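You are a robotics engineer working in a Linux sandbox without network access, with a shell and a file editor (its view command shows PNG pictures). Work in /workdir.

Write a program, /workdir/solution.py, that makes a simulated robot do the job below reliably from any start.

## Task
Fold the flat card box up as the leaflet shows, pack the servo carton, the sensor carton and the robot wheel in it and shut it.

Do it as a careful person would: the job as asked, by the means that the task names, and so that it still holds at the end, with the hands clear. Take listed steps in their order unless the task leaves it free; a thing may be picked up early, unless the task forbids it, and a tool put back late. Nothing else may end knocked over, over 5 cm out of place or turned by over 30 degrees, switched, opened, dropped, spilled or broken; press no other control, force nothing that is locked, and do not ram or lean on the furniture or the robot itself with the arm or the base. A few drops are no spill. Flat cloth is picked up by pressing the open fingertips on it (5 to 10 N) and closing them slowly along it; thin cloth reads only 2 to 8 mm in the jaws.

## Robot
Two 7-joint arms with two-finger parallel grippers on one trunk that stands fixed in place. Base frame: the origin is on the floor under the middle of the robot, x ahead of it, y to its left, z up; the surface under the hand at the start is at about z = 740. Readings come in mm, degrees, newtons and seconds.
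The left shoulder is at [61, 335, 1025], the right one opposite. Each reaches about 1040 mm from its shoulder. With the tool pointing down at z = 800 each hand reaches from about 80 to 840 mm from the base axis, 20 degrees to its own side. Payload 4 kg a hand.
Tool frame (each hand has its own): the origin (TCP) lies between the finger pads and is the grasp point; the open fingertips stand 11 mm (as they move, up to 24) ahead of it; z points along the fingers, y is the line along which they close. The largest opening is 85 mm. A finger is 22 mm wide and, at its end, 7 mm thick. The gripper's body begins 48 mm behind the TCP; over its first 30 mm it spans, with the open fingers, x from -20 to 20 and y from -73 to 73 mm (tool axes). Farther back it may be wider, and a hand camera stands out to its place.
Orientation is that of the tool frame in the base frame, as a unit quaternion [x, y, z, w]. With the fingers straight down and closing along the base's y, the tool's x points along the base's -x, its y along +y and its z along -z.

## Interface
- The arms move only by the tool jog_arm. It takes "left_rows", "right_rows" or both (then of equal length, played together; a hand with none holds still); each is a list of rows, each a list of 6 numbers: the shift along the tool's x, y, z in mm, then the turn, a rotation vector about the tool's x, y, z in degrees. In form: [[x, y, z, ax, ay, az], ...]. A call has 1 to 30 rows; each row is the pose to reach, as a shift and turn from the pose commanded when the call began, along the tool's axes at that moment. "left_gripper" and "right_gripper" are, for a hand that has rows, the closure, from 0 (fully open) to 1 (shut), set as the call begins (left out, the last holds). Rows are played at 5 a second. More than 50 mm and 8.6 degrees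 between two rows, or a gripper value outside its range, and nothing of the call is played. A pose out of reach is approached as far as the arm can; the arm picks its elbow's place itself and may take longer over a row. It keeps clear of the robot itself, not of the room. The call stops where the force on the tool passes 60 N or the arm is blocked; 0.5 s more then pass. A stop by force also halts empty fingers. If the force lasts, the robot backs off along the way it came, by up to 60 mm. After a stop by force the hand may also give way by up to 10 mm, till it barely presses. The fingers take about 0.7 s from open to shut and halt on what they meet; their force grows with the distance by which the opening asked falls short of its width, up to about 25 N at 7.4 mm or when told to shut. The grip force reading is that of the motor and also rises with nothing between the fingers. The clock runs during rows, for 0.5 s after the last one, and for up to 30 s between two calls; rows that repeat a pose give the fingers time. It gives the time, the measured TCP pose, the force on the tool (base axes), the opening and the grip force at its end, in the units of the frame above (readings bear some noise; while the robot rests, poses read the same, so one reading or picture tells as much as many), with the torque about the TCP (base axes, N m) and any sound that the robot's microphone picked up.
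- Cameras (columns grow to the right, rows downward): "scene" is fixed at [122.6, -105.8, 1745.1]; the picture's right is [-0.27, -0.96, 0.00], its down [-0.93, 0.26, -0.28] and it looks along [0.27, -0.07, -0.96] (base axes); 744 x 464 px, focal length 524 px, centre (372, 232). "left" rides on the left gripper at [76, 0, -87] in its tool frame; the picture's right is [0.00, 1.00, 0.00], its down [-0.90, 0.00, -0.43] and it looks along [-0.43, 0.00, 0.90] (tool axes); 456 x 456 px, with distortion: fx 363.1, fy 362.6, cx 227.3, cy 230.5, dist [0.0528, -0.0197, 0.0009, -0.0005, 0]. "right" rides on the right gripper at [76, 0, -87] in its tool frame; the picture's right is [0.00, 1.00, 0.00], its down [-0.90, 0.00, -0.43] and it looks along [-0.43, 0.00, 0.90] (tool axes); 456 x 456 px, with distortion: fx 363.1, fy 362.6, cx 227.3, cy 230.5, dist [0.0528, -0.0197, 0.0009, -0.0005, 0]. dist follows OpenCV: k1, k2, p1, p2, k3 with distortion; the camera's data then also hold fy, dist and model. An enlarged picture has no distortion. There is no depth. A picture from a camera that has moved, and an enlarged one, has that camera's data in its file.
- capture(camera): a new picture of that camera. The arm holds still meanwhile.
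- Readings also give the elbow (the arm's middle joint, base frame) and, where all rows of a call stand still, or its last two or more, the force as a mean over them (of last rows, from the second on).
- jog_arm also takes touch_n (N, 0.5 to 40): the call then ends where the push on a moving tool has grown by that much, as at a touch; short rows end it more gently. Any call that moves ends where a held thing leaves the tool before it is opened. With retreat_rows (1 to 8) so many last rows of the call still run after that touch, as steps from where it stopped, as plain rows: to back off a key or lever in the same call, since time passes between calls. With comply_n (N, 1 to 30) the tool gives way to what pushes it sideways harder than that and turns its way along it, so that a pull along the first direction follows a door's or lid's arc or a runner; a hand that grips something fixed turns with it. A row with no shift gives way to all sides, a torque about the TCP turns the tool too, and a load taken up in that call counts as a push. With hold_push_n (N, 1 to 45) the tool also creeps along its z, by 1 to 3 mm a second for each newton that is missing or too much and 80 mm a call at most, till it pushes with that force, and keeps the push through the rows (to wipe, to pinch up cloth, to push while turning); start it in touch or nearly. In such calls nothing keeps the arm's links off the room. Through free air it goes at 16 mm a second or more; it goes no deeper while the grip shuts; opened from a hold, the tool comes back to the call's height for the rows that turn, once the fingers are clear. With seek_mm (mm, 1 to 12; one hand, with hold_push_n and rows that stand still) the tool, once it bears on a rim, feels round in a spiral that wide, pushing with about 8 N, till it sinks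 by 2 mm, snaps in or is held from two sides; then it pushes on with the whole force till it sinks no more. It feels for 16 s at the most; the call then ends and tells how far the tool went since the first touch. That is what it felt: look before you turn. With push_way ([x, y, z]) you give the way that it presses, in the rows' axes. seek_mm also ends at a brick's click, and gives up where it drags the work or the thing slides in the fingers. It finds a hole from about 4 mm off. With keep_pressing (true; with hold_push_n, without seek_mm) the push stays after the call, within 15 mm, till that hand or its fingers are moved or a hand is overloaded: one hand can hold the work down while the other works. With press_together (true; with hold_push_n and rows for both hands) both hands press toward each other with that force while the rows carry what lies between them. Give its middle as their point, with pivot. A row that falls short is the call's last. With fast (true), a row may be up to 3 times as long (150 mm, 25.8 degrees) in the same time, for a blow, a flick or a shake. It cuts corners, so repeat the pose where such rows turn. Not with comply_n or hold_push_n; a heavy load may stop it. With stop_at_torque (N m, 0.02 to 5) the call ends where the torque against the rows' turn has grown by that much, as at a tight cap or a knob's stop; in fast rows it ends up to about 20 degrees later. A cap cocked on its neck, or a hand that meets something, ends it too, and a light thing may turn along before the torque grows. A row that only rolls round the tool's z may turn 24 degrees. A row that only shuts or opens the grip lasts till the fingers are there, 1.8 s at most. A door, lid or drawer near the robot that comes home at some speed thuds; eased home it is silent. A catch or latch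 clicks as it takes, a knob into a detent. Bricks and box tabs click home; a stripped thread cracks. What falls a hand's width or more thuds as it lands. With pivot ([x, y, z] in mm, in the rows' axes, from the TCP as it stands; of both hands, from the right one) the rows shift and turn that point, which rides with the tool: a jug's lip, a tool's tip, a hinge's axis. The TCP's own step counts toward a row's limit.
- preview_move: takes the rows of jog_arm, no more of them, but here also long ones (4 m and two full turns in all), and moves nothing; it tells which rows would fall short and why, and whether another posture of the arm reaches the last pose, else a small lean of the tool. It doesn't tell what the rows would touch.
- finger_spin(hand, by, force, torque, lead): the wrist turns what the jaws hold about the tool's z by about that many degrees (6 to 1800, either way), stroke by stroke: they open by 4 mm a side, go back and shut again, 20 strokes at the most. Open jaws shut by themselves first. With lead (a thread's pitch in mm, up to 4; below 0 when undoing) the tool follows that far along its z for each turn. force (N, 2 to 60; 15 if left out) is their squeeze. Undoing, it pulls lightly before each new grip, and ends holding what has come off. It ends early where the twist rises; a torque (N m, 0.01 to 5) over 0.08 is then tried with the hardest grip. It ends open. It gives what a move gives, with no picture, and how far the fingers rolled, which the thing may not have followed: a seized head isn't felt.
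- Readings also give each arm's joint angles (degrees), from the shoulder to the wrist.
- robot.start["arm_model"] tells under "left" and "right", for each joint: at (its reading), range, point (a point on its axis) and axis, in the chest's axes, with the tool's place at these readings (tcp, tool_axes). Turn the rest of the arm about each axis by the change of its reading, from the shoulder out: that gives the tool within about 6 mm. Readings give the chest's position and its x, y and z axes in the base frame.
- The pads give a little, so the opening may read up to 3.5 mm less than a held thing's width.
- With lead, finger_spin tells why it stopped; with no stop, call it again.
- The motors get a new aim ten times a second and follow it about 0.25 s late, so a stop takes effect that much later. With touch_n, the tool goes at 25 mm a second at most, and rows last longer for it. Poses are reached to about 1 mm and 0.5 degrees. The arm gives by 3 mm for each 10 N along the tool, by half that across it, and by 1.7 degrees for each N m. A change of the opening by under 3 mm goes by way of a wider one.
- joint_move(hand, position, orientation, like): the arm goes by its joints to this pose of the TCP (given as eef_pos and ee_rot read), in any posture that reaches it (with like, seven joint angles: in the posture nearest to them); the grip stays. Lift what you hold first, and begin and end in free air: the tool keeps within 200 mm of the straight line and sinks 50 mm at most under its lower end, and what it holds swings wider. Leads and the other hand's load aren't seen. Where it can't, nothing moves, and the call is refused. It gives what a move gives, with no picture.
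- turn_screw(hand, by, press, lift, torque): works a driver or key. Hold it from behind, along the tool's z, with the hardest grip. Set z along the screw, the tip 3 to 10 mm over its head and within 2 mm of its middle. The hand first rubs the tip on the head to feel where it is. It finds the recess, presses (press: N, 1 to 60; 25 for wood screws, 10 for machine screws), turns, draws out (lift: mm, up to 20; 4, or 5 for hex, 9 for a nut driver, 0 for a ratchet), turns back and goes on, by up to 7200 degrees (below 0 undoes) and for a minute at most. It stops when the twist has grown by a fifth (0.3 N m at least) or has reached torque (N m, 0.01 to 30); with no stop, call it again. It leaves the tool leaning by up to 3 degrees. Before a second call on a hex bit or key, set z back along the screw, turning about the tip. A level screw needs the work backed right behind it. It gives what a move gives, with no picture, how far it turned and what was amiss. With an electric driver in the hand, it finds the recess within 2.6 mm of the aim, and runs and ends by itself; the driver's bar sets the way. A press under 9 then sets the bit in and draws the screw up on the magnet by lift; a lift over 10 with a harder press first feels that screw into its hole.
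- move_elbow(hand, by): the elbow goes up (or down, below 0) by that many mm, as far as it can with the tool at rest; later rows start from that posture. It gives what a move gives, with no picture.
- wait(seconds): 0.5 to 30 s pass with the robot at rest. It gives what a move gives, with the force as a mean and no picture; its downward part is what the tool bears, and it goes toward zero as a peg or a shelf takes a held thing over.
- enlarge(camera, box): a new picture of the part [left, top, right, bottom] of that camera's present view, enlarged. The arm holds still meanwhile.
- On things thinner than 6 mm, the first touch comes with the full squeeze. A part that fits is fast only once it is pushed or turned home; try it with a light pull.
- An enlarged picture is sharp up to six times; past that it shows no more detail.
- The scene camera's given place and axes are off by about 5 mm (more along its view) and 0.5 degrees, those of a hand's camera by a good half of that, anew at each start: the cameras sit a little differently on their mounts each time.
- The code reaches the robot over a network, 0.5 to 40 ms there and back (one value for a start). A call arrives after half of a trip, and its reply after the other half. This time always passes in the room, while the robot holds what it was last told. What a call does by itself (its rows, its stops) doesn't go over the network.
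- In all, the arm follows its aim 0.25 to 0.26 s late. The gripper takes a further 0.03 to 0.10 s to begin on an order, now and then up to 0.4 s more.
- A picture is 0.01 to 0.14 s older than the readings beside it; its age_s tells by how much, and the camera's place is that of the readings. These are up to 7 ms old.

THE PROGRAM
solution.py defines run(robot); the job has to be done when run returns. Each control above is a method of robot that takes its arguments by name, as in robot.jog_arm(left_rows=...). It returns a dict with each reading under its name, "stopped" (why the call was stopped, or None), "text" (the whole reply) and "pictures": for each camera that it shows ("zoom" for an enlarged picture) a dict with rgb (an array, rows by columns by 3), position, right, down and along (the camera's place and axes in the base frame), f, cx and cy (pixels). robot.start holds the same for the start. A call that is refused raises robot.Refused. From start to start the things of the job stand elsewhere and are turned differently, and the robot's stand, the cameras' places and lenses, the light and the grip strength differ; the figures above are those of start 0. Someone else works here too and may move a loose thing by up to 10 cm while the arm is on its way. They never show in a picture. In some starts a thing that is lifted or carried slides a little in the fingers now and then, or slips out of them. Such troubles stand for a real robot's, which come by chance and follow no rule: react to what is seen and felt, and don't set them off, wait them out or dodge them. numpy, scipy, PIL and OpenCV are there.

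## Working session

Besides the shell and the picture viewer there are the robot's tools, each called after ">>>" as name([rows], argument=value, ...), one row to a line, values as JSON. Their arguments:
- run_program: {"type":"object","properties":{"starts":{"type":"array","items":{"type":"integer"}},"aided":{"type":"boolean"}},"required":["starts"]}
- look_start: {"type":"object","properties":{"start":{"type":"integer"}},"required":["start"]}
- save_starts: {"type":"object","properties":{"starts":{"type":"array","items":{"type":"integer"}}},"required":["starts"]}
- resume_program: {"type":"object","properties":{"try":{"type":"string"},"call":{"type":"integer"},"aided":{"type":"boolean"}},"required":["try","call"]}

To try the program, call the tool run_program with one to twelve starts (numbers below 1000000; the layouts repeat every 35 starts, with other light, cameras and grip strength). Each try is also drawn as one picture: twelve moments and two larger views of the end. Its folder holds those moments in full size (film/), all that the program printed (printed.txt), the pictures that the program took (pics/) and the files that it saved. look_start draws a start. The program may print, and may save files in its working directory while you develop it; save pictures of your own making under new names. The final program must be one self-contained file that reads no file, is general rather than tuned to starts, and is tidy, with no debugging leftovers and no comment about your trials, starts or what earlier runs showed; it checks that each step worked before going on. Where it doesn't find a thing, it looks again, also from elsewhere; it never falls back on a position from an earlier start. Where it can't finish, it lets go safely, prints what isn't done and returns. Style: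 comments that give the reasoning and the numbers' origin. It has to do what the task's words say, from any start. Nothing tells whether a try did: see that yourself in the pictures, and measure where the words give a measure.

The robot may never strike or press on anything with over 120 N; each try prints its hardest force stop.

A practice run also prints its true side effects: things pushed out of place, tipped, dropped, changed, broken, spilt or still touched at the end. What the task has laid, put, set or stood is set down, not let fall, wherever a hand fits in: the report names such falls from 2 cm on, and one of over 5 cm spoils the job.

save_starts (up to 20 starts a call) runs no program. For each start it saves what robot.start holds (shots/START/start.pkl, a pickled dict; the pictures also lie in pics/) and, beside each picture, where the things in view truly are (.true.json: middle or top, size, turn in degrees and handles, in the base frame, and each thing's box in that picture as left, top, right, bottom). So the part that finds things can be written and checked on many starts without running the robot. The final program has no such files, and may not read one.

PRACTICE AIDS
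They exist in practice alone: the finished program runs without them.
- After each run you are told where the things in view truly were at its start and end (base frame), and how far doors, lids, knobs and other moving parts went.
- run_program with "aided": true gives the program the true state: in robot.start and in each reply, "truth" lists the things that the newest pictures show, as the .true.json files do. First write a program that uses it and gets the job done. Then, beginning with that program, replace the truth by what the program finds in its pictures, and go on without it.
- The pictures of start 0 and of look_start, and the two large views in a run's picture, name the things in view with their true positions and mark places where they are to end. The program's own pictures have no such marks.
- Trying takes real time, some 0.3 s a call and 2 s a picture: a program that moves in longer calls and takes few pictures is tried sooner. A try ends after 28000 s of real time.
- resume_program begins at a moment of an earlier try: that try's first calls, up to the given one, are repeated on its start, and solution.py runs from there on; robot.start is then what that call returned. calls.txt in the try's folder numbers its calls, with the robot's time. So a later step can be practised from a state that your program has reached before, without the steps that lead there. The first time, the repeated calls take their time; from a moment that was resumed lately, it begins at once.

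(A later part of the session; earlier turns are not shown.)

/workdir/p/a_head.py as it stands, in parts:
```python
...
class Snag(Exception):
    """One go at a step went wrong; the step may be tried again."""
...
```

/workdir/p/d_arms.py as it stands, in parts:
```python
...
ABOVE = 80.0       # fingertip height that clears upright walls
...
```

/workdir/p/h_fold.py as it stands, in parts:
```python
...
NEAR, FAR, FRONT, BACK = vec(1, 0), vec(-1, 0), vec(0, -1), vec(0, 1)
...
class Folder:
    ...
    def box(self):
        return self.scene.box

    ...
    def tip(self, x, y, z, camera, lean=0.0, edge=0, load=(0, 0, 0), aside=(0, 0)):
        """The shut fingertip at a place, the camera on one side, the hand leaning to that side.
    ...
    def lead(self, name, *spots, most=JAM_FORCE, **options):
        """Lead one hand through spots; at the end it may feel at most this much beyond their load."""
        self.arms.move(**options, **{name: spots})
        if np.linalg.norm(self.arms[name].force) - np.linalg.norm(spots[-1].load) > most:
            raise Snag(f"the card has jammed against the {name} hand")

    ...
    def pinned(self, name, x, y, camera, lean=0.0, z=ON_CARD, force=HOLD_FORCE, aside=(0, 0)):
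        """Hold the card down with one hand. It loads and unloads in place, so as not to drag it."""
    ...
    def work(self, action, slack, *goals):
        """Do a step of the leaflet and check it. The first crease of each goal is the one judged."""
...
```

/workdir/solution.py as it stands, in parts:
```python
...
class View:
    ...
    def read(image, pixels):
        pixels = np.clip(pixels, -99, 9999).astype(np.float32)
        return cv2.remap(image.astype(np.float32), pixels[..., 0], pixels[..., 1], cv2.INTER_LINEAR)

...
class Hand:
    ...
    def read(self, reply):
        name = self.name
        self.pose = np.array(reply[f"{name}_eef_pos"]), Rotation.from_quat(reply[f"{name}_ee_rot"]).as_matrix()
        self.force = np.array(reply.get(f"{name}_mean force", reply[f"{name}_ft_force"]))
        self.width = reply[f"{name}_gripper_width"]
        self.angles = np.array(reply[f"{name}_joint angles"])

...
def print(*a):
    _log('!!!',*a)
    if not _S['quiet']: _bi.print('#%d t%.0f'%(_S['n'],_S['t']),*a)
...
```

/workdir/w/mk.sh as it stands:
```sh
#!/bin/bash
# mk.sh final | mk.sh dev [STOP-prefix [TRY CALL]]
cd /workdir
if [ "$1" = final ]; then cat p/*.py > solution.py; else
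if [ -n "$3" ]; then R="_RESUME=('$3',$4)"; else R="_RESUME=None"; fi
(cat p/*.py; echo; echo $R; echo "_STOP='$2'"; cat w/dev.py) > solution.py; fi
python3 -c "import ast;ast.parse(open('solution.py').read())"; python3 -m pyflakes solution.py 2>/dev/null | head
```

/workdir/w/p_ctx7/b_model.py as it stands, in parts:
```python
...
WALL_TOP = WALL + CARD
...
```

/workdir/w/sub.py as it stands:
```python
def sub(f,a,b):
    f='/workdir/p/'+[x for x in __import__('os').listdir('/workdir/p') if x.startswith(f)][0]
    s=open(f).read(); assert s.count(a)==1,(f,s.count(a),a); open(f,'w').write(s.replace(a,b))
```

```bash
cd /workdir; for r in runs/052_*; do echo $r $(grep -o "heard.*" $r/log.txt | tr '\n' '|' | cut -c1-200); done; sed -n '/##### lock the inner/,/##### raise the back/p' runs/052_start53/log.txt | cut -c1-230
```

```text
runs/052_start40 heard: click, click|
runs/052_start49 heard: click, click|
runs/052_start51 heard: click, click|
runs/052_start53 heard: click, click|
runs/052_start55 heard: click, click|
runs/052_start59 heard: click, click|
runs/052_start61 heard: click, click|
runs/052_start63 heard: click, click|
runs/052_start64 heard: click, click|
runs/052_start67 heard: click, click|
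runs/052_start68 heard: click, click|
runs/052_start69 heard: click, click|
##### lock the inner wall
#228 t437 hover<stand_by L[  0.3 -98.9 229.9] F[ 0.  -0.2 -0.5] w85 R[  0.4 230.3 230. ] F[-0.5 -0.7 -0.3] w85
#229 t443 swing<hover L[  -0.3 -100.1  229.8] F[-0.9 -0.  -0.5] w85 [ 15  19 -22  95   8  67 -37]
#230 t445 floor_pinned<lock_front R[ -1.5  52.3 105. ] F[-1.2  0.4 -0.5] w0
#231 t446 pinned<floor_pinned R[-0.6 57.3 16.8] F[-0.1  0.3 -0.1] w0
#232 t448 pinned<floor_pinned R[-0.6 51.   6.7] F[-0.9  1.7 35.6] w0
#233 t450 lock_front<fold L[  -1.4 -101.2   57.1] F[-0.2 -0.   0.1] w58
#234 t453 lock_front<fold L[ -0.5 -61.8  59.6] F[ 0.7 -6.   1.4] w53 fw 90 ffe 90
#235 t454 lock_front<fold L[ -0.5 -68.2  55.2] F[-0.2 -5.6 -2.7] w36 ffe 91 nfe 91
#236 t459 lock_front<fold L[  0.1 -65.6   1.5] F[ 0.9 -1.6  1.5] w45 fw 85 wt 56 ffe 89 iw 83 nfe 90
#237 t461 lock_front<fold L[  0.4 -67.5   2.1] F[-1.5  8.5 -7.1] w41 wt 42 iw 98
#238 t463 lock_front<fold L[  0.8 -71.3   2.8] F[-0.5 13.9 -8.7] w40 fw 86 bw 1 wt 33 iw 108 box[ 1.  -4.5 -0. ]
#239 t466 stay<lock_front L[  1.3 -71.9   2.1] F[ 0.4 -0.8  0.2] w60 fw 74 bw 0 wt 49 iw 59 nfe 89 box[ 1.  -4.5 -0. ]
#240 t468 lock_front<fold L[  0.3 -77.4 109.1] F[-0.1 -0.8  0.1] w60 fw 52 box[ 1.  -4.5 -0. ]
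#241 t469 pinned<floor_pinned R[-0.5 54.3 14.4] F[-0.1  0.4  0.2] w0 box[ 1.  -2.5 -0. ]
#242 t470 pinned<floor_pinned R[ 0.2 85.3 83.8] F[-0.1  0.4  0.8] w0 box[ 1.  -2.5 -0. ]
#243 t471 lift<hover L[ -1.2 -78.3 145.4] F[-0.4 -0.3 -0.3] w60 R[  0.6  86.  148.3] F[0.7 0.3 0.2] w0 box[ 1.  -2.5 -0. ]
#244 t472 hover<stand_by L[  0.3 -99.4 232.3] F[ 0.  -0.2 -0.2] w85 R[ -0.4 231.  231.8] F[-0.1 -0.   0.8] w85 box[ 1.  -2.5 -0. ]
#245 t478 swing<hover L[ -0.5 -99.7 229.3] F[-1.3 -0.7  0.2] w85 [  18   19  -18   95    6   68 -126] box[ 1.  -2.5 -0. ]
#246 t479 swing<hover R[ -0.1 229.7 230.4] F[-0.1 -0.8  0.9] w85 [   3   13  -19  103    4   65 -114] box[ 1.  -2.5 -0. ]
== look pose [412.2  18.2 179.1] err [-0.2 -0.2  0.1] q 1.0 fw 52/52 wt 52/49 iw 41/59 ns 92/91 nbe 90/91 nfe 91/89 fs 90/90 fbe 90/91 ffe 88/89
!!! Trying to lock the inner wall: the inner wall is not home.
#249 t480 hover<stand_by L[ -0.2 -99.9 229.4] F[ 0.4 -0.1 -0.6] w85 R[ -0.5 232.4 230.5] F[-0.2  0.2 -0.3] w85
#250 t485 swing<hover L[  -0.  -100.4  229.4] F[ 0.1 -0.7  0. ] w85 [ 16  19 -20  95   7  67 -36]
#251 t487 floor_pinned<lock_front R[ -0.   50.8 106.3] F[-0.3 -0.3  0.3] w0
#252 t488 pinned<floor_pinned R[ 0.4 55.5 20.6] F[-0.3  0.1 -0.7] w0
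#253 t490 pinned<floor_pinned R[ 1.  49.7  6.7] F[ 1.2  0.5 33.7] w0
#254 t493 lock_front<fold L[  -1.1 -101.2   54.8] F[1.3 0.3 0.1] w58
#255 t495 lock_front<fold L[ -0.7 -61.4  59.6] F[-0.3 -3.6 -0.5] w53 fw 90 ffe 90 nfe 90
#256 t496 lock_front<fold L[ -0.5 -68.   55.8] F[-0.  -3.8 -2.5] w36
#257 t500 lock_front<fold L[  0.8 -64.8   3.4] F[-0.1 -4.4  3.4] w37 wt 71 iw 76
#258 t502 lock_front<fold L[  1.  -77.7   4. ] F[-0.7 -9.4  0.7] w10 iw 109
#259 t505 lock_front<fold L[  1.  -77.8   5. ] F[ 2.1 -0.4 -2.9] w10 bw 1
#260 t507 stay<lock_front L[ -0.9 -77.5   7.1] F[ 0.3  0.  -0.7] w30 bw 0 wt 76 iw 103
#261 t508 lock_front<fold L[ -0.1 -78.6 110.3] F[-0.3  0.1  0.1] w30
#262 t509 lock_front<fold L[  1.6 -76.3  78.8] F[ 0.1  0.3 -0.5] w0
#263 t510 pinned<lock_front L[  1.1 -75.7  67.1] F[ 0.5 -0.2 -0.7] w0
#264 t512 pinned<lock_front L[  1.2 -74.4  55.1] F[ 2.4  0.3 24.3] w0 wt 91 iw 89 heard: click, click
#265 t513 pinned<lock_front L[ -0.6 -76.2  61.9] F[0.1 0.  0.5] w0 iw 88
#266 t514 pinned<lock_front L[ -1.  -76.9  79.9] F[0.6 1.  0.8] w0
#267 t515 pinned<floor_pinned R[ 1.3 53.8 14.7] F[ 0.1 -1.4 -0.3] w0
#268 t516 pinned<floor_pinned R[ 0.9 84.  84.4] F[-0.7 -0.4 -0.1] w0
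#269 t517 lift<hover L[  1.5 -74.5 143.8] F[-0.   0.7  0. ] w0 R[ -0.3  85.9 148.1] F[-0.5 -0.2 -0.1] w0
#270 t518 hover<stand_by L[ -0.5 -99.  229.2] F[-0.5 -0.5  0.1] w85 R[ -0.3 228.9 231.5] F[0.7 0.  0. ] w85
#271 t524 swing<hover L[  -0.5 -100.2  229.1] F[ 0.2  0.6 -0.3] w85 [  18   18  -17   96    6   67 -126]
#272 t525 swing<hover R[  0.  229.8 229.7] F[-0.8  0.3 -0.8] w85 [   3   13  -18  103    4   65 -114]
== look pose [412.1  17.5 179.2] err [-0.1 -0.5  0.2] q 1.0 fw 90/90 wt 90/91 iw 90/88 ns 92/91 nbe 90/91 nfe 91/90 fs 90/90 fbe 90/91 ffe 88/90
##### raise the back wall
```

```bash
cd /workdir && python3 w/ts.py "052*" | cut -c1-220; python3 w/tm.py "052*" | cut -c1-220; sed -n '/##### lock the inner/,/##### raise the back/p' runs/052_start55/log.txt | cut -c1-230
```

```text
052_start40 []
052_start49 ['#21 ser slid [-0. -0.  4.]', '#36 sen slid [1. 1. 4.]']
052_start51 ['#356 sen slid [-0. -1.  4.]']
052_start53 []
052_start55 []
052_start59 []
052_start61 []
052_start63 []
052_start64 ['#349 ser moved 100 d102']
052_start67 []
052_start68 []
052_start69 []
place the blank q>=0.99 e1.6/0.5 | F slide 26
fold the sides u q>=0.98 e1.4/0.5 ns 90..91(e0..1) nbe -39..-37(e-1..0) nfe -39..-37(e-2..0) fs 88..90(e0..1) fbe -35..-30(e-1..0) ffe -35..-30(e0..1) | F pinned 34 pry 14 bend 22
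fold the ears in q>=0.99 e1.3/0.6 ns 79..81(e0..1) nbe 90..92(e-3..2) nfe 89..91(e-31..3) fs 77..79(e0..1) fbe 90..92(e-2..1) ffe 88..92(e-6..5) | F pinned 38 lean_sides 9
square the sides q>=0.99 e1.3/0.6 ns 91..92(e0..1) nfe 88..91(e-30..3) fs 89..91(e0..1) fbe 89..92(e-2..1) ffe 88..91(e-5..5) | F pinned 37 lean_sides 10
roll the front w q>=0.98 e1.6/0.7 wt 55..56(e-29..-1) iw 31..32(e1..31) ns 91..91(e0..2) nfe 89..90(e-31..3) fs 89..90(e0..1) ffe 88..89(e-3..5) | F pinned 39 roll_front 9 pry 16
lock the inner w q>=0.91 e1.5/0.5 wt 89..95(e-34..1) iw 84..90(e-5..6) nfe 90..90(e-31..3) fs 89..90(e-1..1) ffe 90..90(e-4..4) | F pinned 37 lock_front 16
raise the back w q>=0.98 e1.2/0.5 wt 89..94(e-34..1) iw 86..90(e-5..4) bw 35..35(e-1..0) nbe 88..90(e-2..3) fs 89..90(e0..1) fbe 88..91(e-1..2) til 35..35(e0..0) | F raise_back 15 pinned 37
fold the wings i q>=0.98 e1.1/0.4 fw 90..98(e-3..1) iw 86..90(e-6..4) nw 95..97(e0..2) til 35..35(e-1..0) | F pinned 33 pry 14
fold the flap in q>=0.98 e1.8/0.4 wt 89..94(e-33..1) fla 66..69(e0..1) | F pinned 35 pry 16
set the tray on  q>=0.91 e1.2/0.5 bw 35..35(e1..2) | F
pack the parts q>=0.91 e1.4/0.7 iw 86..91(e-6..4) bw 36..36(e0..1) | F
shut the lid q>=0.95 e1.8/0.5 wt 89..93(e-33..1) iw 86..90(e-6..4) bw 88..90(e-1..0) lid 92..94(e-8..-3) fla 86..88(e0..2) ns 90..91(e0..2) nbe 90..90(e-3..3) fs 90..90(e-1..1) fbe 90..90(e-2..1) | F shut_lid 21 pinned 2
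##### lock the inner wall
#240 t472 hover<stand_by L[  -0.5 -100.3  229.8] F[0.5 0.9 0.2] w85 R[  0.6 228.7 230.2] F[ 0.9 -0.4  0.1] w85
#241 t477 swing<hover L[ -0.6 -99.9 230.1] F[ 0.2  0.8 -0.5] w85 [ 17  19 -21  95   7  68 -40]
#242 t479 floor_pinned<lock_front R[ -1.8  51.7 105.6] F[ 0.5 -0.   1.1] w0
#243 t480 pinned<floor_pinned R[ 1.5 55.9 18.3] F[ 0.5 -0.2  0.2] w0
#244 t482 pinned<floor_pinned R[ 0.1 50.9  6.7] F[ 1.   1.9 36.8] w0
#245 t485 lock_front<fold L[  -0.6 -100.4   56.2] F[-0.1  0.7  0.2] w58
#246 t487 lock_front<fold L[ -1.1 -61.5  59.7] F[ 1.1 -6.9  3.3] w53 ffe 91 fw 90 nfe 91
#247 t488 lock_front<fold L[ -1.7 -67.6  55.3] F[ 0.  -5.8 -2.6] w36 fs 89
#248 t493 lock_front<fold L[ -0.5 -64.6   4.9] F[ 0.1 -3.8  4.4] w37 fs 90 ffe 90 wt 95 nfe 90 iw 52
#249 t495 lock_front<fold L[ -0.3 -73.9   5.5] F[-0.3 -2.9 -0.7] w18 fw 89 wt 75 iw 95
#250 t498 lock_front<fold L[ -0.2 -78.3   6. ] F[-1.3 -0.6 -1.3] w9 fw 90 wt 70 iw 110
#251 t499 stay<lock_front L[ -0.3 -77.8   6.1] F[-0.2  0.  -0.1] w30 wt 77 iw 102
#252 t501 lock_front<fold L[ -1.2 -77.4 110.5] F[-0.7 -0.9  0.6] w30 wt 78 iw 101
#253 t502 lock_front<fold L[ -1.  -74.6  79.1] F[-0.   0.3 -0.8] w0
#254 t503 pinned<lock_front L[ -0.7 -74.4  66.8] F[0.  0.4 1.5] w0
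#255 t504 pinned<lock_front L[ -1.2 -74.1  54.7] F[-1.3  0.9 20.5] w0 wt 94 iw 85 heard: click, click
#256 t505 pinned<lock_front L[ -0.1 -74.7  62.3] F[ 0.8  0.1 -0.3] w0
#257 t506 pinned<lock_front L[  0.2 -75.6  78.8] F[-0.1  0.4  0. ] w0
#258 t507 pinned<floor_pinned R[ 2.1 53.9 14.7] F[ 0.4 -0.4  1.6] w0
#259 t508 pinned<floor_pinned R[ 1.5 86.6 84.3] F[0.  0.4 0.1] w0
#260 t509 lift<hover L[  0.3 -74.9 145.5] F[-0.4 -0.4 -0.3] w0 R[  0.4  85.  148.6] F[-0.6 -0.4  0.7] w0
#261 t511 hover<stand_by L[  -1.  -100.   229.6] F[ 1.  -0.2  0.4] w85 R[  0.3 229.5 232.1] F[-0.2 -0.4 -0.5] w85
#262 t517 swing<hover L[ -0.6 -99.9 229.8] F[ 0.1  0.3 -0.5] w85 [  20   18  -17   95    6   67 -129]
#263 t518 swing<hover R[  0.2 229.6 230.6] F[-0.3 -0.9  0.1] w85 [  -1   12  -21  104    5   65 -112]
== look pose [ 406.9    4.5 -179.8] err [ 0.1 -0.5  0.2] q 0.91 fw 88/90 wt 60/94 iw 83/85 ns 92/91 nbe 92/91 nfe 59/90 fs 90/90 fbe 91/90 ffe 86/90 sen[-3.5 -2.4]
##### raise the back wall
```

```bash
cd /workdir && grep -h "click" runs/04[7-9]*/log.txt runs/05[12]*/log.txt | awk '{print $3}' | sort | uniq -c; grep -h "click" runs/05[12]*/log.txt | cut -c1-130 | head -30; sed -n '/##### pack the parts/,/##### shut/p' runs/052_start64/log.txt | cut -c1-200 | sed -n 20,60p
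```

```text
     37 pinned<lock_front
#259 t503 pinned<lock_front L[  0.6 -74.   55.3] F[-0.7  1.5 21.3] w0 iw 89 wt 90 heard: click, click
#244 t488 pinned<lock_front L[  0.3 -74.8  55.6] F[-0.9 -0.5 21. ] w0 iw 92 wt 88 heard: click, click
#212 t427 pinned<lock_front L[ -0.4 -73.9  54.9] F[ 0.1  0.9 20.6] w0 wt 94 iw 86 heard: click, click
#243 t479 pinned<lock_front L[ -0.2 -73.8  55.2] F[-0.7  0.7 22.1] w0 wt 93 iw 86 heard: click, click
#241 t475 pinned<lock_front L[ -0.8 -74.6  54.6] F[-0.2  0.4 20.7] w0 iw 85 wt 94 heard: click, click
#243 t470 pinned<lock_front L[  0.1 -74.5  55.1] F[-0.1  1.1 20.7] w0 iw 86 wt 93 heard: click, click
#242 t468 pinned<lock_front L[  0.2 -74.9  55.5] F[-0.4  0.2 20.9] w0 iw 91 wt 89 heard: click, click
#254 t486 pinned<lock_front L[  0.2 -74.1  55.2] F[ 0.7  0.6 23. ] w0 wt 91 iw 88 heard: click, click
#228 t444 pinned<lock_front L[  0.7 -75.2  55.3] F[ 2.2  0.5 24.2] w0 wt 91 iw 88 heard: click, click
#247 t494 pinned<lock_front L[  0.4 -75.2  54.9] F[-0.9  0.4 21.8] w0 wt 91 iw 88 heard: click, click
#241 t456 pinned<lock_front L[ -1.7 -74.8  55.6] F[-2.1 -0.4 19.5] w0 wt 87 iw 92 heard: click, click
#243 t474 pinned<lock_front L[  0.1 -73.9  54.7] F[-0.   0.8 20.3] w0 iw 86 wt 94 heard: click, click
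#301 t549 pinned<lock_front L[ -0.8 -74.4  55.3] F[ 0.8  0.9 21.8] w0 wt 89 iw 90 heard: click, click
#243 t481 pinned<lock_front L[ -0.9 -73.6  55.4] F[-0.2  1.4 20.1] w0 iw 90 wt 89 heard: click, click
#242 t478 pinned<lock_front L[  0.2 -74.3  55.1] F[-0.1  0.7 19.4] w0 iw 88 wt 92 heard: click, click
#264 t512 pinned<lock_front L[  1.2 -74.4  55.1] F[ 2.4  0.3 24.3] w0 wt 91 iw 89 heard: click, click
#255 t504 pinned<lock_front L[ -1.2 -74.1  54.7] F[-1.3  0.9 20.5] w0 wt 94 iw 85 heard: click, click
#244 t476 pinned<lock_front L[ -0.4 -74.1  55.1] F[-1.3  1.4 20.1] w0 iw 88 wt 91 heard: click, click
#228 t444 pinned<lock_front L[ -0.2 -73.6  55.2] F[ 1.   0.3 21.9] w0 wt 90 iw 89 heard: click, click
#243 t489 pinned<lock_front L[  0.3 -73.8  55.3] F[ 1.7  0.1 22.9] w0 iw 89 wt 90 heard: click, click
#198 t401 pinned<lock_front L[ -0.8 -73.9  55.4] F[-1.8  1.5 18.3] w0 wt 89 iw 90 heard: click, click
#258 t524 pinned<lock_front L[ -0.8 -74.2  54.9] F[-0.7  0.8 21.4] w0 wt 95 iw 84 heard: click, click
#228 t463 pinned<lock_front L[  0.5 -74.2  55.3] F[ 0.4  0.2 21.7] w0 wt 90 iw 90 heard: click, click
#226 t442 pinned<lock_front L[ -1.  -74.1  54.9] F[-0.6  0.9 21.6] w0 iw 85 wt 94 heard: click, click
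#321 t647 swing<hover L[  -0.1 -100.2  229.9] F[-0.7  0.3 -0.9] w85 [  20   12  -20  104    4   65 -132]
== look pose [ 348.2   12.6 -179.5] err [-0.2  0.4 -0.5] q 1.0 fw 89/90 wt 89/89 iw 90/90 bw 36/36 fla 68/68 ns 92/91 nw 96/96 nbe 90/88 nfe 89/90 fs 91/90 fw 98/98 fbe 90/91 ffe 91/90 rob[0.2 2.8]
#324 t648 withdraw<approach L[  -0.3 -100.2  229.9] F[ 0.2  0.2 -0. ] w85
#325 t660 swing<approach L[-120.9 -227.5  230.1] F[0.5 0.2 0. ] w85 [ -4  19 -22  95   7  67  92]
#326 t661 approach<bring L[-120.4 -226.9  113.6] F[ 0.5 -0.3 -0.2] w85
#327 t662 stay<sees L[-120.2 -226.9  113.4] F[ 0.1  0.1 -0.1] w85
== sees pose [ 348.2   12.6 -179.5] err [-0.2  0.4 -0.5] q 1.0 fw 89/90 wt 89/89 iw 90/90 bw 36/36 fla 68/68 ns 92/91 nw 96/96 nbe 90/88 nfe 89/90 fs 91/90 fw 98/98 fbe 90/91 ffe 91/90 rob[0.2 2.8]
#329 t663 take<bring L[-119.1 -226.8   60. ] F[-0.  -0.2  0. ] w50
#330 t666 take<bring L[-118.3 -227.5    3.8] F[-0.3  0.3 -0.7] w50
#331 t668 stay<take L[-118.3 -227.7    4.1] F[-0.   0.1  0.1] w36
#332 t670 carry<bring L[ 37.4 -28.7  80.4] F[ 0.5  0.5 -0.6] w36
#333 t674 set_down<bring L[ 37.2 -28.8   7.2] F[ 0.8 -1.4  1.8] w36 stopped in row 3 (left hand): the force on the tool changed by as much as was asked; the commanded pose now lies on the row's line, 
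#334 t676 stay<bring L[ 36.8 -28.5   5.7] F[ 0.1 -0.2  0.3] w46
#335 t677 lift<bring L[ 39.3 -27.3 115. ] F[-0.1  0.6  0. ] w46
#336 t678 stay<sees L[ 39.3 -27.3 115. ] F[-0.2  0.2  0. ] w85
== sees pose [ 348.2   12.6 -179.5] err [-0.2  0.4 -0.5] q 1.0 fw 89/90 wt 89/89 iw 90/90 bw 36/36 fla 68/68 ns 92/91 nw 96/96 nbe 90/88 nfe 89/90 fs 91/90 fw 98/98 fbe 90/91 ffe 91/90
#338 t680 withdraw<bring L[ 35.8 -25.9 230. ] F[-0.8 -0.1  0.9] w85
#339 t681 hover<stand_by L[  2.5 -96.9 227.7] F[-0.7 -0.3 -0.7] w85 R[ -0.7 230.9 230.6] F[-0.1 -1.   0. ] w85
#340 t691 swing<hover L[ -0.7 -99.7 229.8] F[-0.2 -0.5 -0.7] w85 [  21   12  -19  104    4   64 -132]
== look pose [ 348.3   12.5 -179.5] err [-0.3  0.5 -0.5] q 1.0 fw 89/90 wt 89/89 iw 90/90 bw 36/36 fla 68/68 ns 92/91 nw 96/96 nbe 90/88 nfe 89/90 fs 91/90 fw 98/98 fbe 90/91 ffe 91/90 sen[-0.   4.5] 
#343 t692 withdraw<approach L[ -0.6 -99.8 229.7] F[-0.1 -0.1 -0.1] w85
#344 t697 swing<approach L[-167.7 -227.   230.2] F[-0.2  0.  -0.1] w85 [ -2  25 -19  86   8  71 -39]
#345 t698 approach<bring L[-260.8 -224.   119. ] F[-0.7 -0.4  0.1] w85
#346 t699 stay<sees L[-260.7 -224.8  118.6] F[-0.1 -0.1  0. ] w85
== sees pose [ 348.3   12.5 -179.5] err [-0.3  0.5 -0.5] q 1.0 fw 89/90 wt 89/89 iw 90/90 bw 36/36 fla 68/68 ns 92/91 nw 96/96 nbe 90/88 nfe 89/90 fs 91/90 fw 98/98 fbe 90/91 ffe 91/90 sen[-0.   4.5] 
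#348 t700 take<bring L[-258.3 -223.6   63.7] F[0.3 1.  0.4] w58
#349 t703 take<bring L[-257.4 -224.7    7.2] F[-0.5  0.  -0.2] w58
#350 t705 stay<take L[-257.5 -224.7    7.2] F[0.2 0.1 0. ] w0
#351 t707 stay<bring L[-257.5 -224.7    7.2] F[-0.2 -0.  -0.1] w54
#352 t708 lift<bring L[-256.2 -224.6  117.5] F[ 0.7  0.2 -1. ] w54
#353 t709 stay<sees L[-256.3 -224.6  117.6] F[-0.   0.1  0.3] w85
== sees pose [ 348.3   12.5 -179.5] err [-0.3  0.5 -0.5] q 1.0 fw 89/90 wt 89/89 iw 90/90 bw 36/36 fla 68/68 ns 92/91 nw 96/96 nbe 90/88 nfe 89/90 fs 91/90 fw 98/98 fbe 90/91 ffe 91/90 sen[-0.   4.5] 
#355 t711 withdraw<bring L[-165.6 -226.5  229.6] F[-0.1 -0.7  0.6] w85
!!! Trying to pack the parts: the fingers missed the servo carton.
#356 t713 hover<stand_by L[  1.7 -99.1 229.5] F[ 0.7  0.8 -0.1] w85 R[ -0.5 230.8 230.5] F[-0.2  0.2  0.7] w85
#357 t717 swing<hover L[ -0.1 -99.8 229.8] F[0.2 0.3 0.8] w85 [  20   12  -20  104    4   65 -132]
== look pose [ 348.2   12.6 -179.5] err [-0.2  0.4 -0.5] q 1.0 fw 89/90 wt 89/89 iw 90/90 bw 36/36 fla 68/68 ns 92/91 nw 96/96 nbe 90/88 nfe 89/90 fs 91/90 fw 98/98 fbe 90/91 ffe 91/90 sen[-0.   4.5] 
#360 t718 withdraw<approach L[ -0.1 -99.8 229.8] F[-0.1  0.1 -0.1] w85
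#361 t723 swing<approach L[-167.3 -128.8  229.6] F[ 0.1 -0.3  0. ] w85 [ 10  29 -20  80  10  73 -51]
#362 t724 approach<bring L[-275.4 -124.1  115.4] F[0.5 0.6 0.1] w85
#363 t725 stay<sees L[-275.9 -125.1  115.7] F[-0.2  0.  -0.3] w85
```

```bash
cd /workdir && python3 - <<'E'
import sys; sys.path.insert(0,'w')
from sub import sub
sub('h','''    def lock_front(self):
''','''    def press_tabs(self):
        """Press on the wall's top, in the middle and then over each tab, until both tabs have clicked."""
        for x in (0, 50, -50):
            if self.arms.clicks < 2:
                self.lead("left", self.tip(x, -75, ABOVE, FAR), width=0, dwell=0.4)
                with self.pinned("left", x, -75, FAR, z=WALL_TOP - 1, force=22):
                    pass
        if self.arms.clicks < 2:
            raise Snag("the tabs have not clicked home")

    def lock_front(self):
''')
sub('h','''            self.arms.heard = ""
''','')
sub('h','''                for x in (0, 50, -50):
                    if x == 0 or self.arms.heard.count("click") < 2:
                        self.lead("left", self.tip(x, -75, ABOVE, FAR), width=0, dwell=0.4)
                        with self.pinned("left", x, -75, FAR, z=WALL_TOP - 1, force=22):
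                            pass

        self.work(action, 8, {"front wall": 90, "wall top": 90, "inner wall": 90})
''','''                self.press_tabs()

        self.work(action, 8, {"front wall": 90, "wall top": 90, "inner wall": 90})
        self.press_tabs()  # after a go that broke off, the wall may stand by friction alone
        # The lock holds these panels square; pictures show them only poorly.
        self.box.state.update(dict.fromkeys(("wall top", "inner wall", "near front ear", "far front ear"), 90.0))
''')
sub('d','''        self.heard = ""
''','''        self.clicks = 0  # heard so far; only the inner wall's tabs click
''')
sub('d','''        self.heard += str(reply.get("heard", ""))
''','''        self.clicks += str(reply.get("heard", "")).count("click")
''')
E
grep -n "heard" p/*.py; for r in 052_start55 052_start53; do python3 w/replay.py $r | cut -c1-200;  grep "== look" /tmp/rp/$r/log.txt | tail -9 | cut -c1-170; done; grep -h "== look" runs/05[12]*/log.txt | grep -o "lid [0-9]*/[0-9]*" | sort | uniq -c
```

```text
p/d_arms.py:133:        self.clicks = 0  # heard so far; only the inner wall's tabs click
p/d_arms.py:146:        self.clicks += str(reply.get("heard", "")).count("click")
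args differ at 317 jog_arm 999
args differ at 341 jog_arm 999
args differ at 369 jog_arm 3.5
args differ at 370 jog_arm 3.5
#441 t846 The box is folded, packed and shut.
== look pose [ 406.9    4.7 -179.8] err [0.1 0.1 0.2] q 1.0 fw 88/90 wt 90/94 iw 90/86 bw 35/35 ns 92/91 nbe 92/90 nfe 90/90 fs 90/90 fbe 91/89 ffe 90/90 til 35/35 sen[-4
== look pose [ 407.1    4.4 -179.9] err [-0.1  0.3  0.1] q 0.99 fw 88/90 wt 90/94 iw 90/86 bw 34/35 ns 92/91 nw 98/96 nbe 92/90 nfe 90/90 fs 90/90 fw 97/96 fbe 91/89 ffe 
== look pose [ 407.     3.7 -179.9] err [0.  1.  0.1] q 1.0 fw 88/90 wt 90/93 iw 90/86 bw 34/35 fla 69/68 ns 92/91 nw 98/96 nbe 92/89 nfe 90/90 fs 90/90 fw 97/96 fbe 91/8
== look pose [ 406.9    4.8 -179.9] err [ 0.1 -0.8  0.1] q 0.94 fw 88/90 wt 90/93 iw 90/86 bw 36/35 fla 69/68 ns 92/91 nw 98/96 nbe 92/89 nfe 90/90 fs 90/90 fw 97/96 fbe 
== look pose [ 406.9    4.8 -179.9] err [ 0.1 -0.8  0.1] q 0.94 fw 88/90 wt 90/93 iw 90/86 bw 36/35 fla 69/68 ns 92/91 nw 98/96 nbe 92/89 nfe 90/90 fs 90/90 fw 97/96 fbe 
== look pose [ 407.     4.9 -179.9] err [ 0.  -0.9  0.1] q 0.94 fw 88/90 wt 90/93 iw 90/86 bw 36/36 fla 69/68 ns 92/91 nw 98/96 nbe 92/89 nfe 90/90 fs 90/90 fw 97/96 fbe 
== look pose [ 407.     4.7 -179.9] err [ 0.  -0.7  0.1] q 0.94 fw 88/90 wt 90/93 iw 90/86 bw 36/36 fla 69/68 ns 92/91 nw 98/96 nbe 92/89 nfe 90/90 fs 90/90 fw 97/96 fbe 
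== look pose [ 406.9    4.8 -179.9] err [ 0.1 -0.8  0.1] q 0.94 fw 88/90 wt 90/93 iw 90/86 bw 36/36 fla 69/68 ns 92/91 nw 98/96 nbe 92/89 nfe 90/90 fs 90/90 fw 97/96 fbe 
== look pose [ 407.5    5.3 -179.8] err [ 0.5 -1.3  0.2] q 0.96 fw 88/90 wt 90/93 iw 90/86 bw 88/88 lid 86/94 fla 88/86 ns 92/91 nw 98/96 nbe 92/90 nfe 90/90 fs 90/90 fw 
#248 t479 Trying to lock the inner wall: the inner wall is not home.
args differ at 309 jog_arm 999
#450 t855 The box is folded, packed and shut.
== look pose [412.2  17.9 179.2] err [ 0.1 -0.1  0.2] q 1.0 fw 90/90 wt 90/90 iw 90/89 bw 35/35 ns 92/91 nbe 90/90 nfe 90/90 fs 90/89 fbe 90/90 ffe 90/90 til 35/35
== look pose [412.7  18.2 179. ] err [ 0.6 -0.5  0. ] q 1.0 fw 90/90 wt 90/90 iw 90/89 bw 35/35 ns 92/91 nw 98/97 nbe 90/90 nfe 90/90 fs 90/89 fw 96/96 fbe 90/90 ffe 90/9
== look pose [412.7  17.9 179. ] err [0.6 0.9 0. ] q 0.99 fw 90/90 wt 90/90 iw 90/89 bw 35/35 fla 69/69 ns 92/91 nw 98/97 nbe 90/90 nfe 90/90 fs 90/89 fw 96/96 fbe 90/90 
== look pose [412.9  18.7 178.9] err [ 0.1  0.3 -0.1] q 1.0 fw 90/90 wt 90/90 iw 90/89 bw 37/35 fla 69/69 ns 92/91 nw 98/97 nbe 90/90 nfe 90/90 fs 90/89 fw 96/96 fbe 90/9
== look pose [412.9  18.7 178.9] err [ 0.1  0.3 -0.1] q 1.0 fw 90/90 wt 90/90 iw 90/89 bw 37/35 fla 69/69 ns 92/91 nw 98/97 nbe 90/90 nfe 90/90 fs 90/89 fw 96/96 fbe 90/9
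== look pose [413.1  18.5 178.9] err [-0.1  0.5 -0.1] q 1.0 fw 90/90 wt 90/90 iw 90/89 bw 37/36 fla 69/69 ns 92/91 nw 98/97 nbe 90/90 nfe 90/90 fs 90/89 fw 96/96 fbe 90/9
== look pose [413.   18.5 178.9] err [ 0.   0.5 -0.1] q 1.0 fw 90/90 wt 90/90 iw 90/89 bw 37/36 fla 69/69 ns 92/91 nw 98/97 nbe 90/90 nfe 90/90 fs 90/89 fw 96/96 fbe 90/9
== look pose [413.   18.4 178.9] err [-0.   0.6 -0.1] q 0.99 fw 90/90 wt 90/90 iw 90/89 bw 37/36 fla 69/69 ns 92/91 nw 98/97 nbe 90/90 nfe 90/90 fs 90/89 fw 96/96 fbe 90/
== look pose [414.1  20.2 179.3] err [ 0.9 -0.2  0.3] q 1.0 fw 90/90 wt 90/90 iw 90/89 bw 90/90 lid 87/93 fla 88/88 ns 92/91 nw 98/96 nbe 90/90 nfe 90/90 fs 90/90 fw 96/9
      1 lid 86/94
      3 lid 87/93
      2 lid 87/94
      5 lid 88/93
      3 lid 88/94
      2 lid 89/92
      2 lid 89/93
      6 lid 89/94
```

```bash
cd /workdir && w/mk.sh final && cp solution.py w/final_v1.py && wc solution.py && grep -n "open(\|pickle\|truth\|print(" solution.py; python3 - <<'E'
import ast,re
src=open('/workdir/solution.py').read(); t=ast.parse(src)
names=[n.name for n in ast.walk(t) if isinstance(n,(ast.FunctionDef,ast.ClassDef))]
for n in t.body:
    if isinstance(n,ast.Assign): names+=[x.id for x in ast.walk(n.targets[0]) if isinstance(x,ast.Name)]
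    if isinstance(n,(ast.Import,ast.ImportFrom)): names+=[a.asname or a.name for a in n.names]
print([n for n in set(names) if len(re.findall(r'\b'+re.escape(n)+r'\b',src))<2])
E
```

```text
 1649 10771 87008 solution.py
1566:            print(f"Trying to {what}: {snag}.")
1610:            print(f"Trying to make room: {snag}.")
1649:    print("Not done: " + "; ".join(what for what, _ in steps) + "." if steps else "The box is folded, packed and shut.")
['__getitem__']
```

>>> run_program(starts=[3500,3502,3506,3515,3517,3519,3521,3522,3523,3525,3527,3531])

```text
start 3500: the program ran to its end; ended at 841 s after 430 calls; force stops 0; side effects: none; picture: runs/053_start3500/film.png
truly, at the start (base frame, mm): flat card box middle [427.0, -271.0, 742.0], turned 162.0 degrees; servo carton middle [392.0, 93.0, 752.0], turned -72.0 degrees; flat card box inside top [427.0, -273.0, 743.0], turned 162.0 degrees; sensor carton middle [289.0, -40.0, 750.0], turned -175.0 degrees; robot wheel middle [425.0, -12.0, 750.0], turned 21.0 degrees; flat card box inner wall middle [479.0, -112.0, 742.0], turned to 0.0 degrees (shut 90.0, open 0.0); flat card box wall top middle [470.0, -140.0, 742.0], turned to -0.0 degrees (shut 90.0, open 0.0); flat card box right front ear middle [348.0, -133.0, 742.0], turned to -0.0 degrees (shut 90.0, open 0.0); flat card box front wall middle [461.0, -168.0, 742.0], turned to 0.0 degrees (shut 90.0, open 0.0); flat card box back wall middle [394.0, -374.0, 742.0], turned to -0.1 degrees (shut 90.0, open 0.0); flat card box left back ear middle [506.0, -410.0, 742.0], turned to -0.0 degrees (shut 90.0, open 0.0); flat card box left side middle [539.0, -308.0, 742.0], turned to -0.0 degrees (shut 90.0, open 0.0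); flat card box left front ear middle [573.0, -206.0, 742.0], turned to -0.0 degrees (shut 90.0, open 0.0); flat card box right back ear middle [282.0, -337.0, 742.0], turned to -0.0 degrees (shut 90.0, open 0.0); flat card box lid middle [362.0, -472.0, 741.0], turned to 0.1 degrees (shut 90.0, open 0.0); flat card box right side middle [315.0, -235.0, 742.0], turned to -0.0 degrees (shut 90.0, open 0.0)
truly, at the end (base frame, mm): flat card box middle [401.0, -18.0, 741.0], turned 179.0 degrees; flat card box wall top middle [402.0, 60.0, 794.0], turned to 90.8 degrees (shut 90.0, open 0.0); flat card box lid flap middle [402.0, 52.0, 771.0], turned to 86.9 degrees (shut 90.0, open 0.0); flat card box lid middle [401.0, -26.0, 794.0], turned to 92.8 degrees (shut 90.0, open 0.0); flat card box front wall middle [402.0, 63.0, 768.0], turned to 89.5 degrees (shut 90.0, open 0.0); flat card box inner wall middle [402.0, 56.0, 768.0], turned to 88.5 degrees (shut 90.0, open 0.0); flat card box right lid wing middle [316.0, -21.0, 773.0], turned to 95.8 degrees (shut 90.0, open 0.0); flat card box left lid wing middle [486.0, -24.0, 773.0], turned to 95.5 degrees (shut 90.0, open 0.0); flat card box right side middle [310.0, -17.0, 768.0], turned to 90.7 degrees (shut 90.0, open 0.0); flat card box left side middle [493.0, -20.0, 768.0], turned to 89.5 degrees (shut 90.0, open 0.0); flat card box back wall middle [400.0, -101.0, 768.0], turned to 87.7 degrees (shut 90.0, open 0.0); box leaflet middle [738.0, -201.0, 873.0], turned -91.0 degrees
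truly, parts that move: flat card box inner wall turns from 90 (shut) to 0 (open) degrees: 0 at the start, -0.3 to 109.2 on the way, 88.5 at the end; flat card box wall top turns from 90 (shut) to 0 (open) degrees: -0 at the start, -0.2 to 98.4 on the way, 90.8 at the end; flat card box right front ear turns from 90 (shut) to 0 (open) degrees: -0 at the start, -73 to 162.6 on the way, 89.6 at the end; flat card box front wall turns from 90 (shut) to 0 (open) degrees: 0 at the start, -0.1 to 90.5 on the way, 89.5 at the end; flat card box back wall turns from 90 (shut) to 0 (open) degrees: -0.1 at the start, -1 to 91.2 on the way, 87.7 at the end; flat card box left back ear turns from 90 (shut) to 0 (open) degrees: -0 at the start, -64.2 to 166.8 on the way, 89.5 at the end; flat card box left side turns from 90 (shut) to 0 (open) degrees: -0 at the start, -0 to 156.7 on the way, 89.5 at the end; flat card box left front ear turns from 90 (shut) to 0 (open) degrees: -0 at the start, -64.3 to 164.6 on the way, 89.6 at the end
The box is folded, packed and shut.

start 3502: the program ran to its end; ended at 812 s after 414 calls; force stops 0; side effects: none; picture: runs/053_start3502/film.png
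truly, at the start (base frame, mm): flat card box middle [425.0, -216.0, 741.0], turned -177.0 degrees; servo carton middle [411.0, 88.0, 752.0], turned 141.0 degrees; flat card box inside top [425.0, -217.0, 743.0], turned -177.0 degrees; sensor carton middle [248.0, -61.0, 750.0], turned -115.0 degrees; robot wheel middle [561.0, 141.0, 750.0], turned 131.0 degrees; flat card box left back ear middle [548.0, -317.0, 741.0], turned to 0.0 degrees (shut 90.0, open 0.0); flat card box left lid wing middle [543.0, -425.0, 741.0], turned to 0.0 degrees (shut 90.0, open 0.0); flat card box back wall middle [430.0, -324.0, 741.0], turned to -0.0 degrees (shut 90.0, open 0.0); flat card box lid middle [435.0, -427.0, 741.0], turned to 0.0 degrees (shut 90.0, open 0.0); flat card box left side middle [543.0, -210.0, 741.0], turned to 0.0 degrees (shut 90.0, open 0.0); flat card box lid flap middle [440.0, -525.0, 741.0], turned to 0.0 degrees (shut 90.0, open 0.0); box leaflet middle [697.0, -174.0, 873.0], turned -86.0 degrees; flat card box right lid wing middle [328.0, -435.0, 741.0], turned to 0.0 degrees (shut 90.0, open 0.0); flat card box right back ear middle [312.0, -329.0, 741.0], turned to 0.0 degrees (shut 90.0, open 0.0); flat card box right side middle [307.0, -221.0, 741.0], turned to 0.0 degrees (shut 90.0, open 0.0); flat card box left front ear middle [538.0, -103.0, 741.0], turned to -0.0 degrees (shut 90.0, open 0.0)
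truly, at the end (base frame, mm): flat card box middle [364.0, -16.0, 741.0], turned 180.0 degrees; flat card box wall top middle [365.0, 63.0, 794.0], turned to 92.0 degrees (shut 90.0, open 0.0); flat card box front wall middle [365.0, 66.0, 768.0], turned to 89.5 degrees (shut 90.0, open 0.0); flat card box inner wall middle [365.0, 59.0, 768.0], turned to 87.2 degrees (shut 90.0, open 0.0); flat card box lid middle [364.0, -23.0, 791.0], turned to 94.5 degrees (shut 90.0, open 0.0); flat card box lid flap middle [365.0, 54.0, 766.0], turned to 85.2 degrees (shut 90.0, open 0.0); flat card box right lid wing middle [279.0, -20.0, 771.0], turned to 95.6 degrees (shut 90.0, open 0.0); flat card box left lid wing middle [449.0, -21.0, 771.0], turned to 95.7 degrees (shut 90.0, open 0.0); flat card box right side middle [273.0, -15.0, 768.0], turned to 90.7 degrees (shut 90.0, open 0.0); flat card box left side middle [456.0, -16.0, 768.0], turned to 89.8 degrees (shut 90.0, open 0.0); flat card box back wall middle [364.0, -98.0, 768.0], turned to 87.8 degrees (shut 90.0, open 0.0); box leaflet middle [697.0, -174.0, 873.0], turned -86.0 degrees
truly, parts that move: flat card box left back ear turns from 90 (shut) to 0 (open) degrees: 0 at the start, -68.4 to 164.8 on the way, 89.7 at the end; flat card box left lid wing turns from 90 (shut) to 0 (open) degrees: 0 at the start, 0 to 165.4 on the way, 95.7 at the end; flat card box back wall turns from 90 (shut) to 0 (open) degrees: -0 at the start, -1.2 to 91.3 on the way, 87.8 at the end; flat card box lid turns from 90 (shut) to 0 (open) degrees: 0 at the start, -0.5 to 94.5 on the way, 94.5 at the end; flat card box left side turns from 90 (shut) to 0 (open) degrees: 0 at the start, 0 to 157.9 on the way, 89.8 at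 the end; flat card box lid flap turns from 90 (shut) to 0 (open) degrees: 0 at the start, 0 to 120.6 on the way, 85.2 at the end; flat card box right lid wing turns from 90 (shut) to 0 (open) degrees: 0 at the start, 0 to 165.4 on the way, 95.6 at the end; flat card box right back ear turns from 90 (shut) to 0 (open) degrees: 0 at the start, -72.8 to 165.3 on the way, 89.8 at the end
The box is folded, packed and shut.

start 3506: the program ran to its end; ended at 819 s after 397 calls; force stops 0; side effects: none; picture: runs/053_start3506/film.png
truly, at the start (base frame, mm): flat card box middle [381.0, 18.0, 741.0], turned -162.0 degrees; servo carton middle [314.0, 284.0, 752.0], turned -35.0 degrees; flat card box inside top [381.0, 16.0, 743.0], turned -162.0 degrees; sensor carton middle [647.0, 209.0, 750.0], turned -21.0 degrees; robot wheel middle [511.0, 247.0, 750.0], turned 11.0 degrees; flat card box back wall middle [414.0, -85.0, 741.0], turned to -0.0 degrees (shut 90.0, open 0.0); flat card box left back ear middle [526.0, -48.0, 741.0], turned to 0.0 degrees (shut 90.0, open 0.0); flat card box left side middle [493.0, 54.0, 741.0], turned to 0.0 degrees (shut 90.0, open 0.0); flat card box lid middle [446.0, -183.0, 741.0], turned to 0.0 degrees (shut 90.0, open 0.0); flat card box left lid wing middle [549.0, -153.0, 741.0], turned to 0.0 degrees (shut 90.0, open 0.0); flat card box right back ear middle [302.0, -121.0, 741.0], turned to 0.0 degrees (shut 90.0, open 0.0); flat card box right side middle [268.0, -19.0, 741.0], turned to -0.0 degrees (shut 90.0, open 0.0); flat card box front wall middle [347.0, 121.0, 741.0], turned to -0.0 degrees (shut 90.0, open 0.0); flat card box left front ear middle [460.0, 157.0, 741.0],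 turned to -0.0 degrees (shut 90.0, open 0.0); box leaflet middle [739.0, -121.0, 873.0], turned -96.0 degrees; flat card box right lid wing middle [345.0, -219.0, 741.0], turned to 0.0 degrees (shut 90.0, open 0.0)
truly, at the end (base frame, mm): flat card box middle [405.0, 18.0, 741.0], turned -179.0 degrees; flat card box wall top middle [404.0, 96.0, 794.0], turned to 91.8 degrees (shut 90.0, open 0.0); flat card box lid flap middle [404.0, 88.0, 770.0], turned to 86.5 degrees (shut 90.0, open 0.0); flat card box front wall middle [403.0, 100.0, 768.0], turned to 89.5 degrees (shut 90.0, open 0.0); flat card box inner wall middle [404.0, 93.0, 768.0], turned to 87.4 degrees (shut 90.0, open 0.0); flat card box lid middle [405.0, 11.0, 793.0], turned to 93.3 degrees (shut 90.0, open 0.0); flat card box right lid wing middle [320.0, 13.0, 773.0], turned to 96.3 degrees (shut 90.0, open 0.0); flat card box left lid wing middle [490.0, 15.0, 773.0], turned to 95.8 degrees (shut 90.0, open 0.0); flat card box right side middle [313.0, 17.0, 768.0], turned to 90.8 degrees (shut 90.0, open 0.0); flat card box left side middle [496.0, 19.0, 768.0], turned to 89.6 degrees (shut 90.0, open 0.0); flat card box back wall middle [406.0, -65.0, 768.0], turned to 87.7 degrees (shut 90.0, open 0.0); box leaflet middle [739.0, -121.0, 873.0], turned -96.0 degrees; black plug middle [359.0, -545.0, 746.0], turned -90.0 degrees; green plug middle [467.0, -550.0, 746.0], turned -90.0 degrees; red plug middle [413.0, -585.0, 746.0], turned -90.0 degrees
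truly, parts that move: flat card box back wall turns from 90 (shut) to 0 (open) degrees: -0 at the start, -1.1 to 91.2 on the way, 87.7 at the end; flat card box left back ear turns from 90 (shut) to 0 (open) degrees: 0 at the start, -61.4 to 163.8 on the way, 89.5 at the end; flat card box left side turns from 90 (shut) to 0 (open) degrees: 0 at the start, 0 to 155.8 on the way, 89.6 at the end; flat card box lid turns from 90 (shut) to 0 (open) degrees: 0 at the start, -0.4 to 93.3 on the way, 93.3 at the end; flat card box left lid wing turns from 90 (shut) to 0 (open) degrees: 0 at the start, 0 to 165.5 on the way, 95.8 at the end; flat card box right back ear turns from 90 (shut) to 0 (open) degrees: 0 at the start, -71.7 to 166.1 on the way, 89.5 at the end; flat card box right side turns from 90 (shut) to 0 (open) degrees: -0 at the start, -0 to 158.9 on the way, 90.8 at the end; flat card box front wall turns from 90 (shut) to 0 (open) degrees: -0 at the start, -0.1 to 90.5 on the way, 89.5 at the end
The box is folded, packed and shut.

start 3515: the program ran to its end; ended at 891 s after 435 calls; force stops 0; side effects: none; picture: runs/053_start3515/film.png
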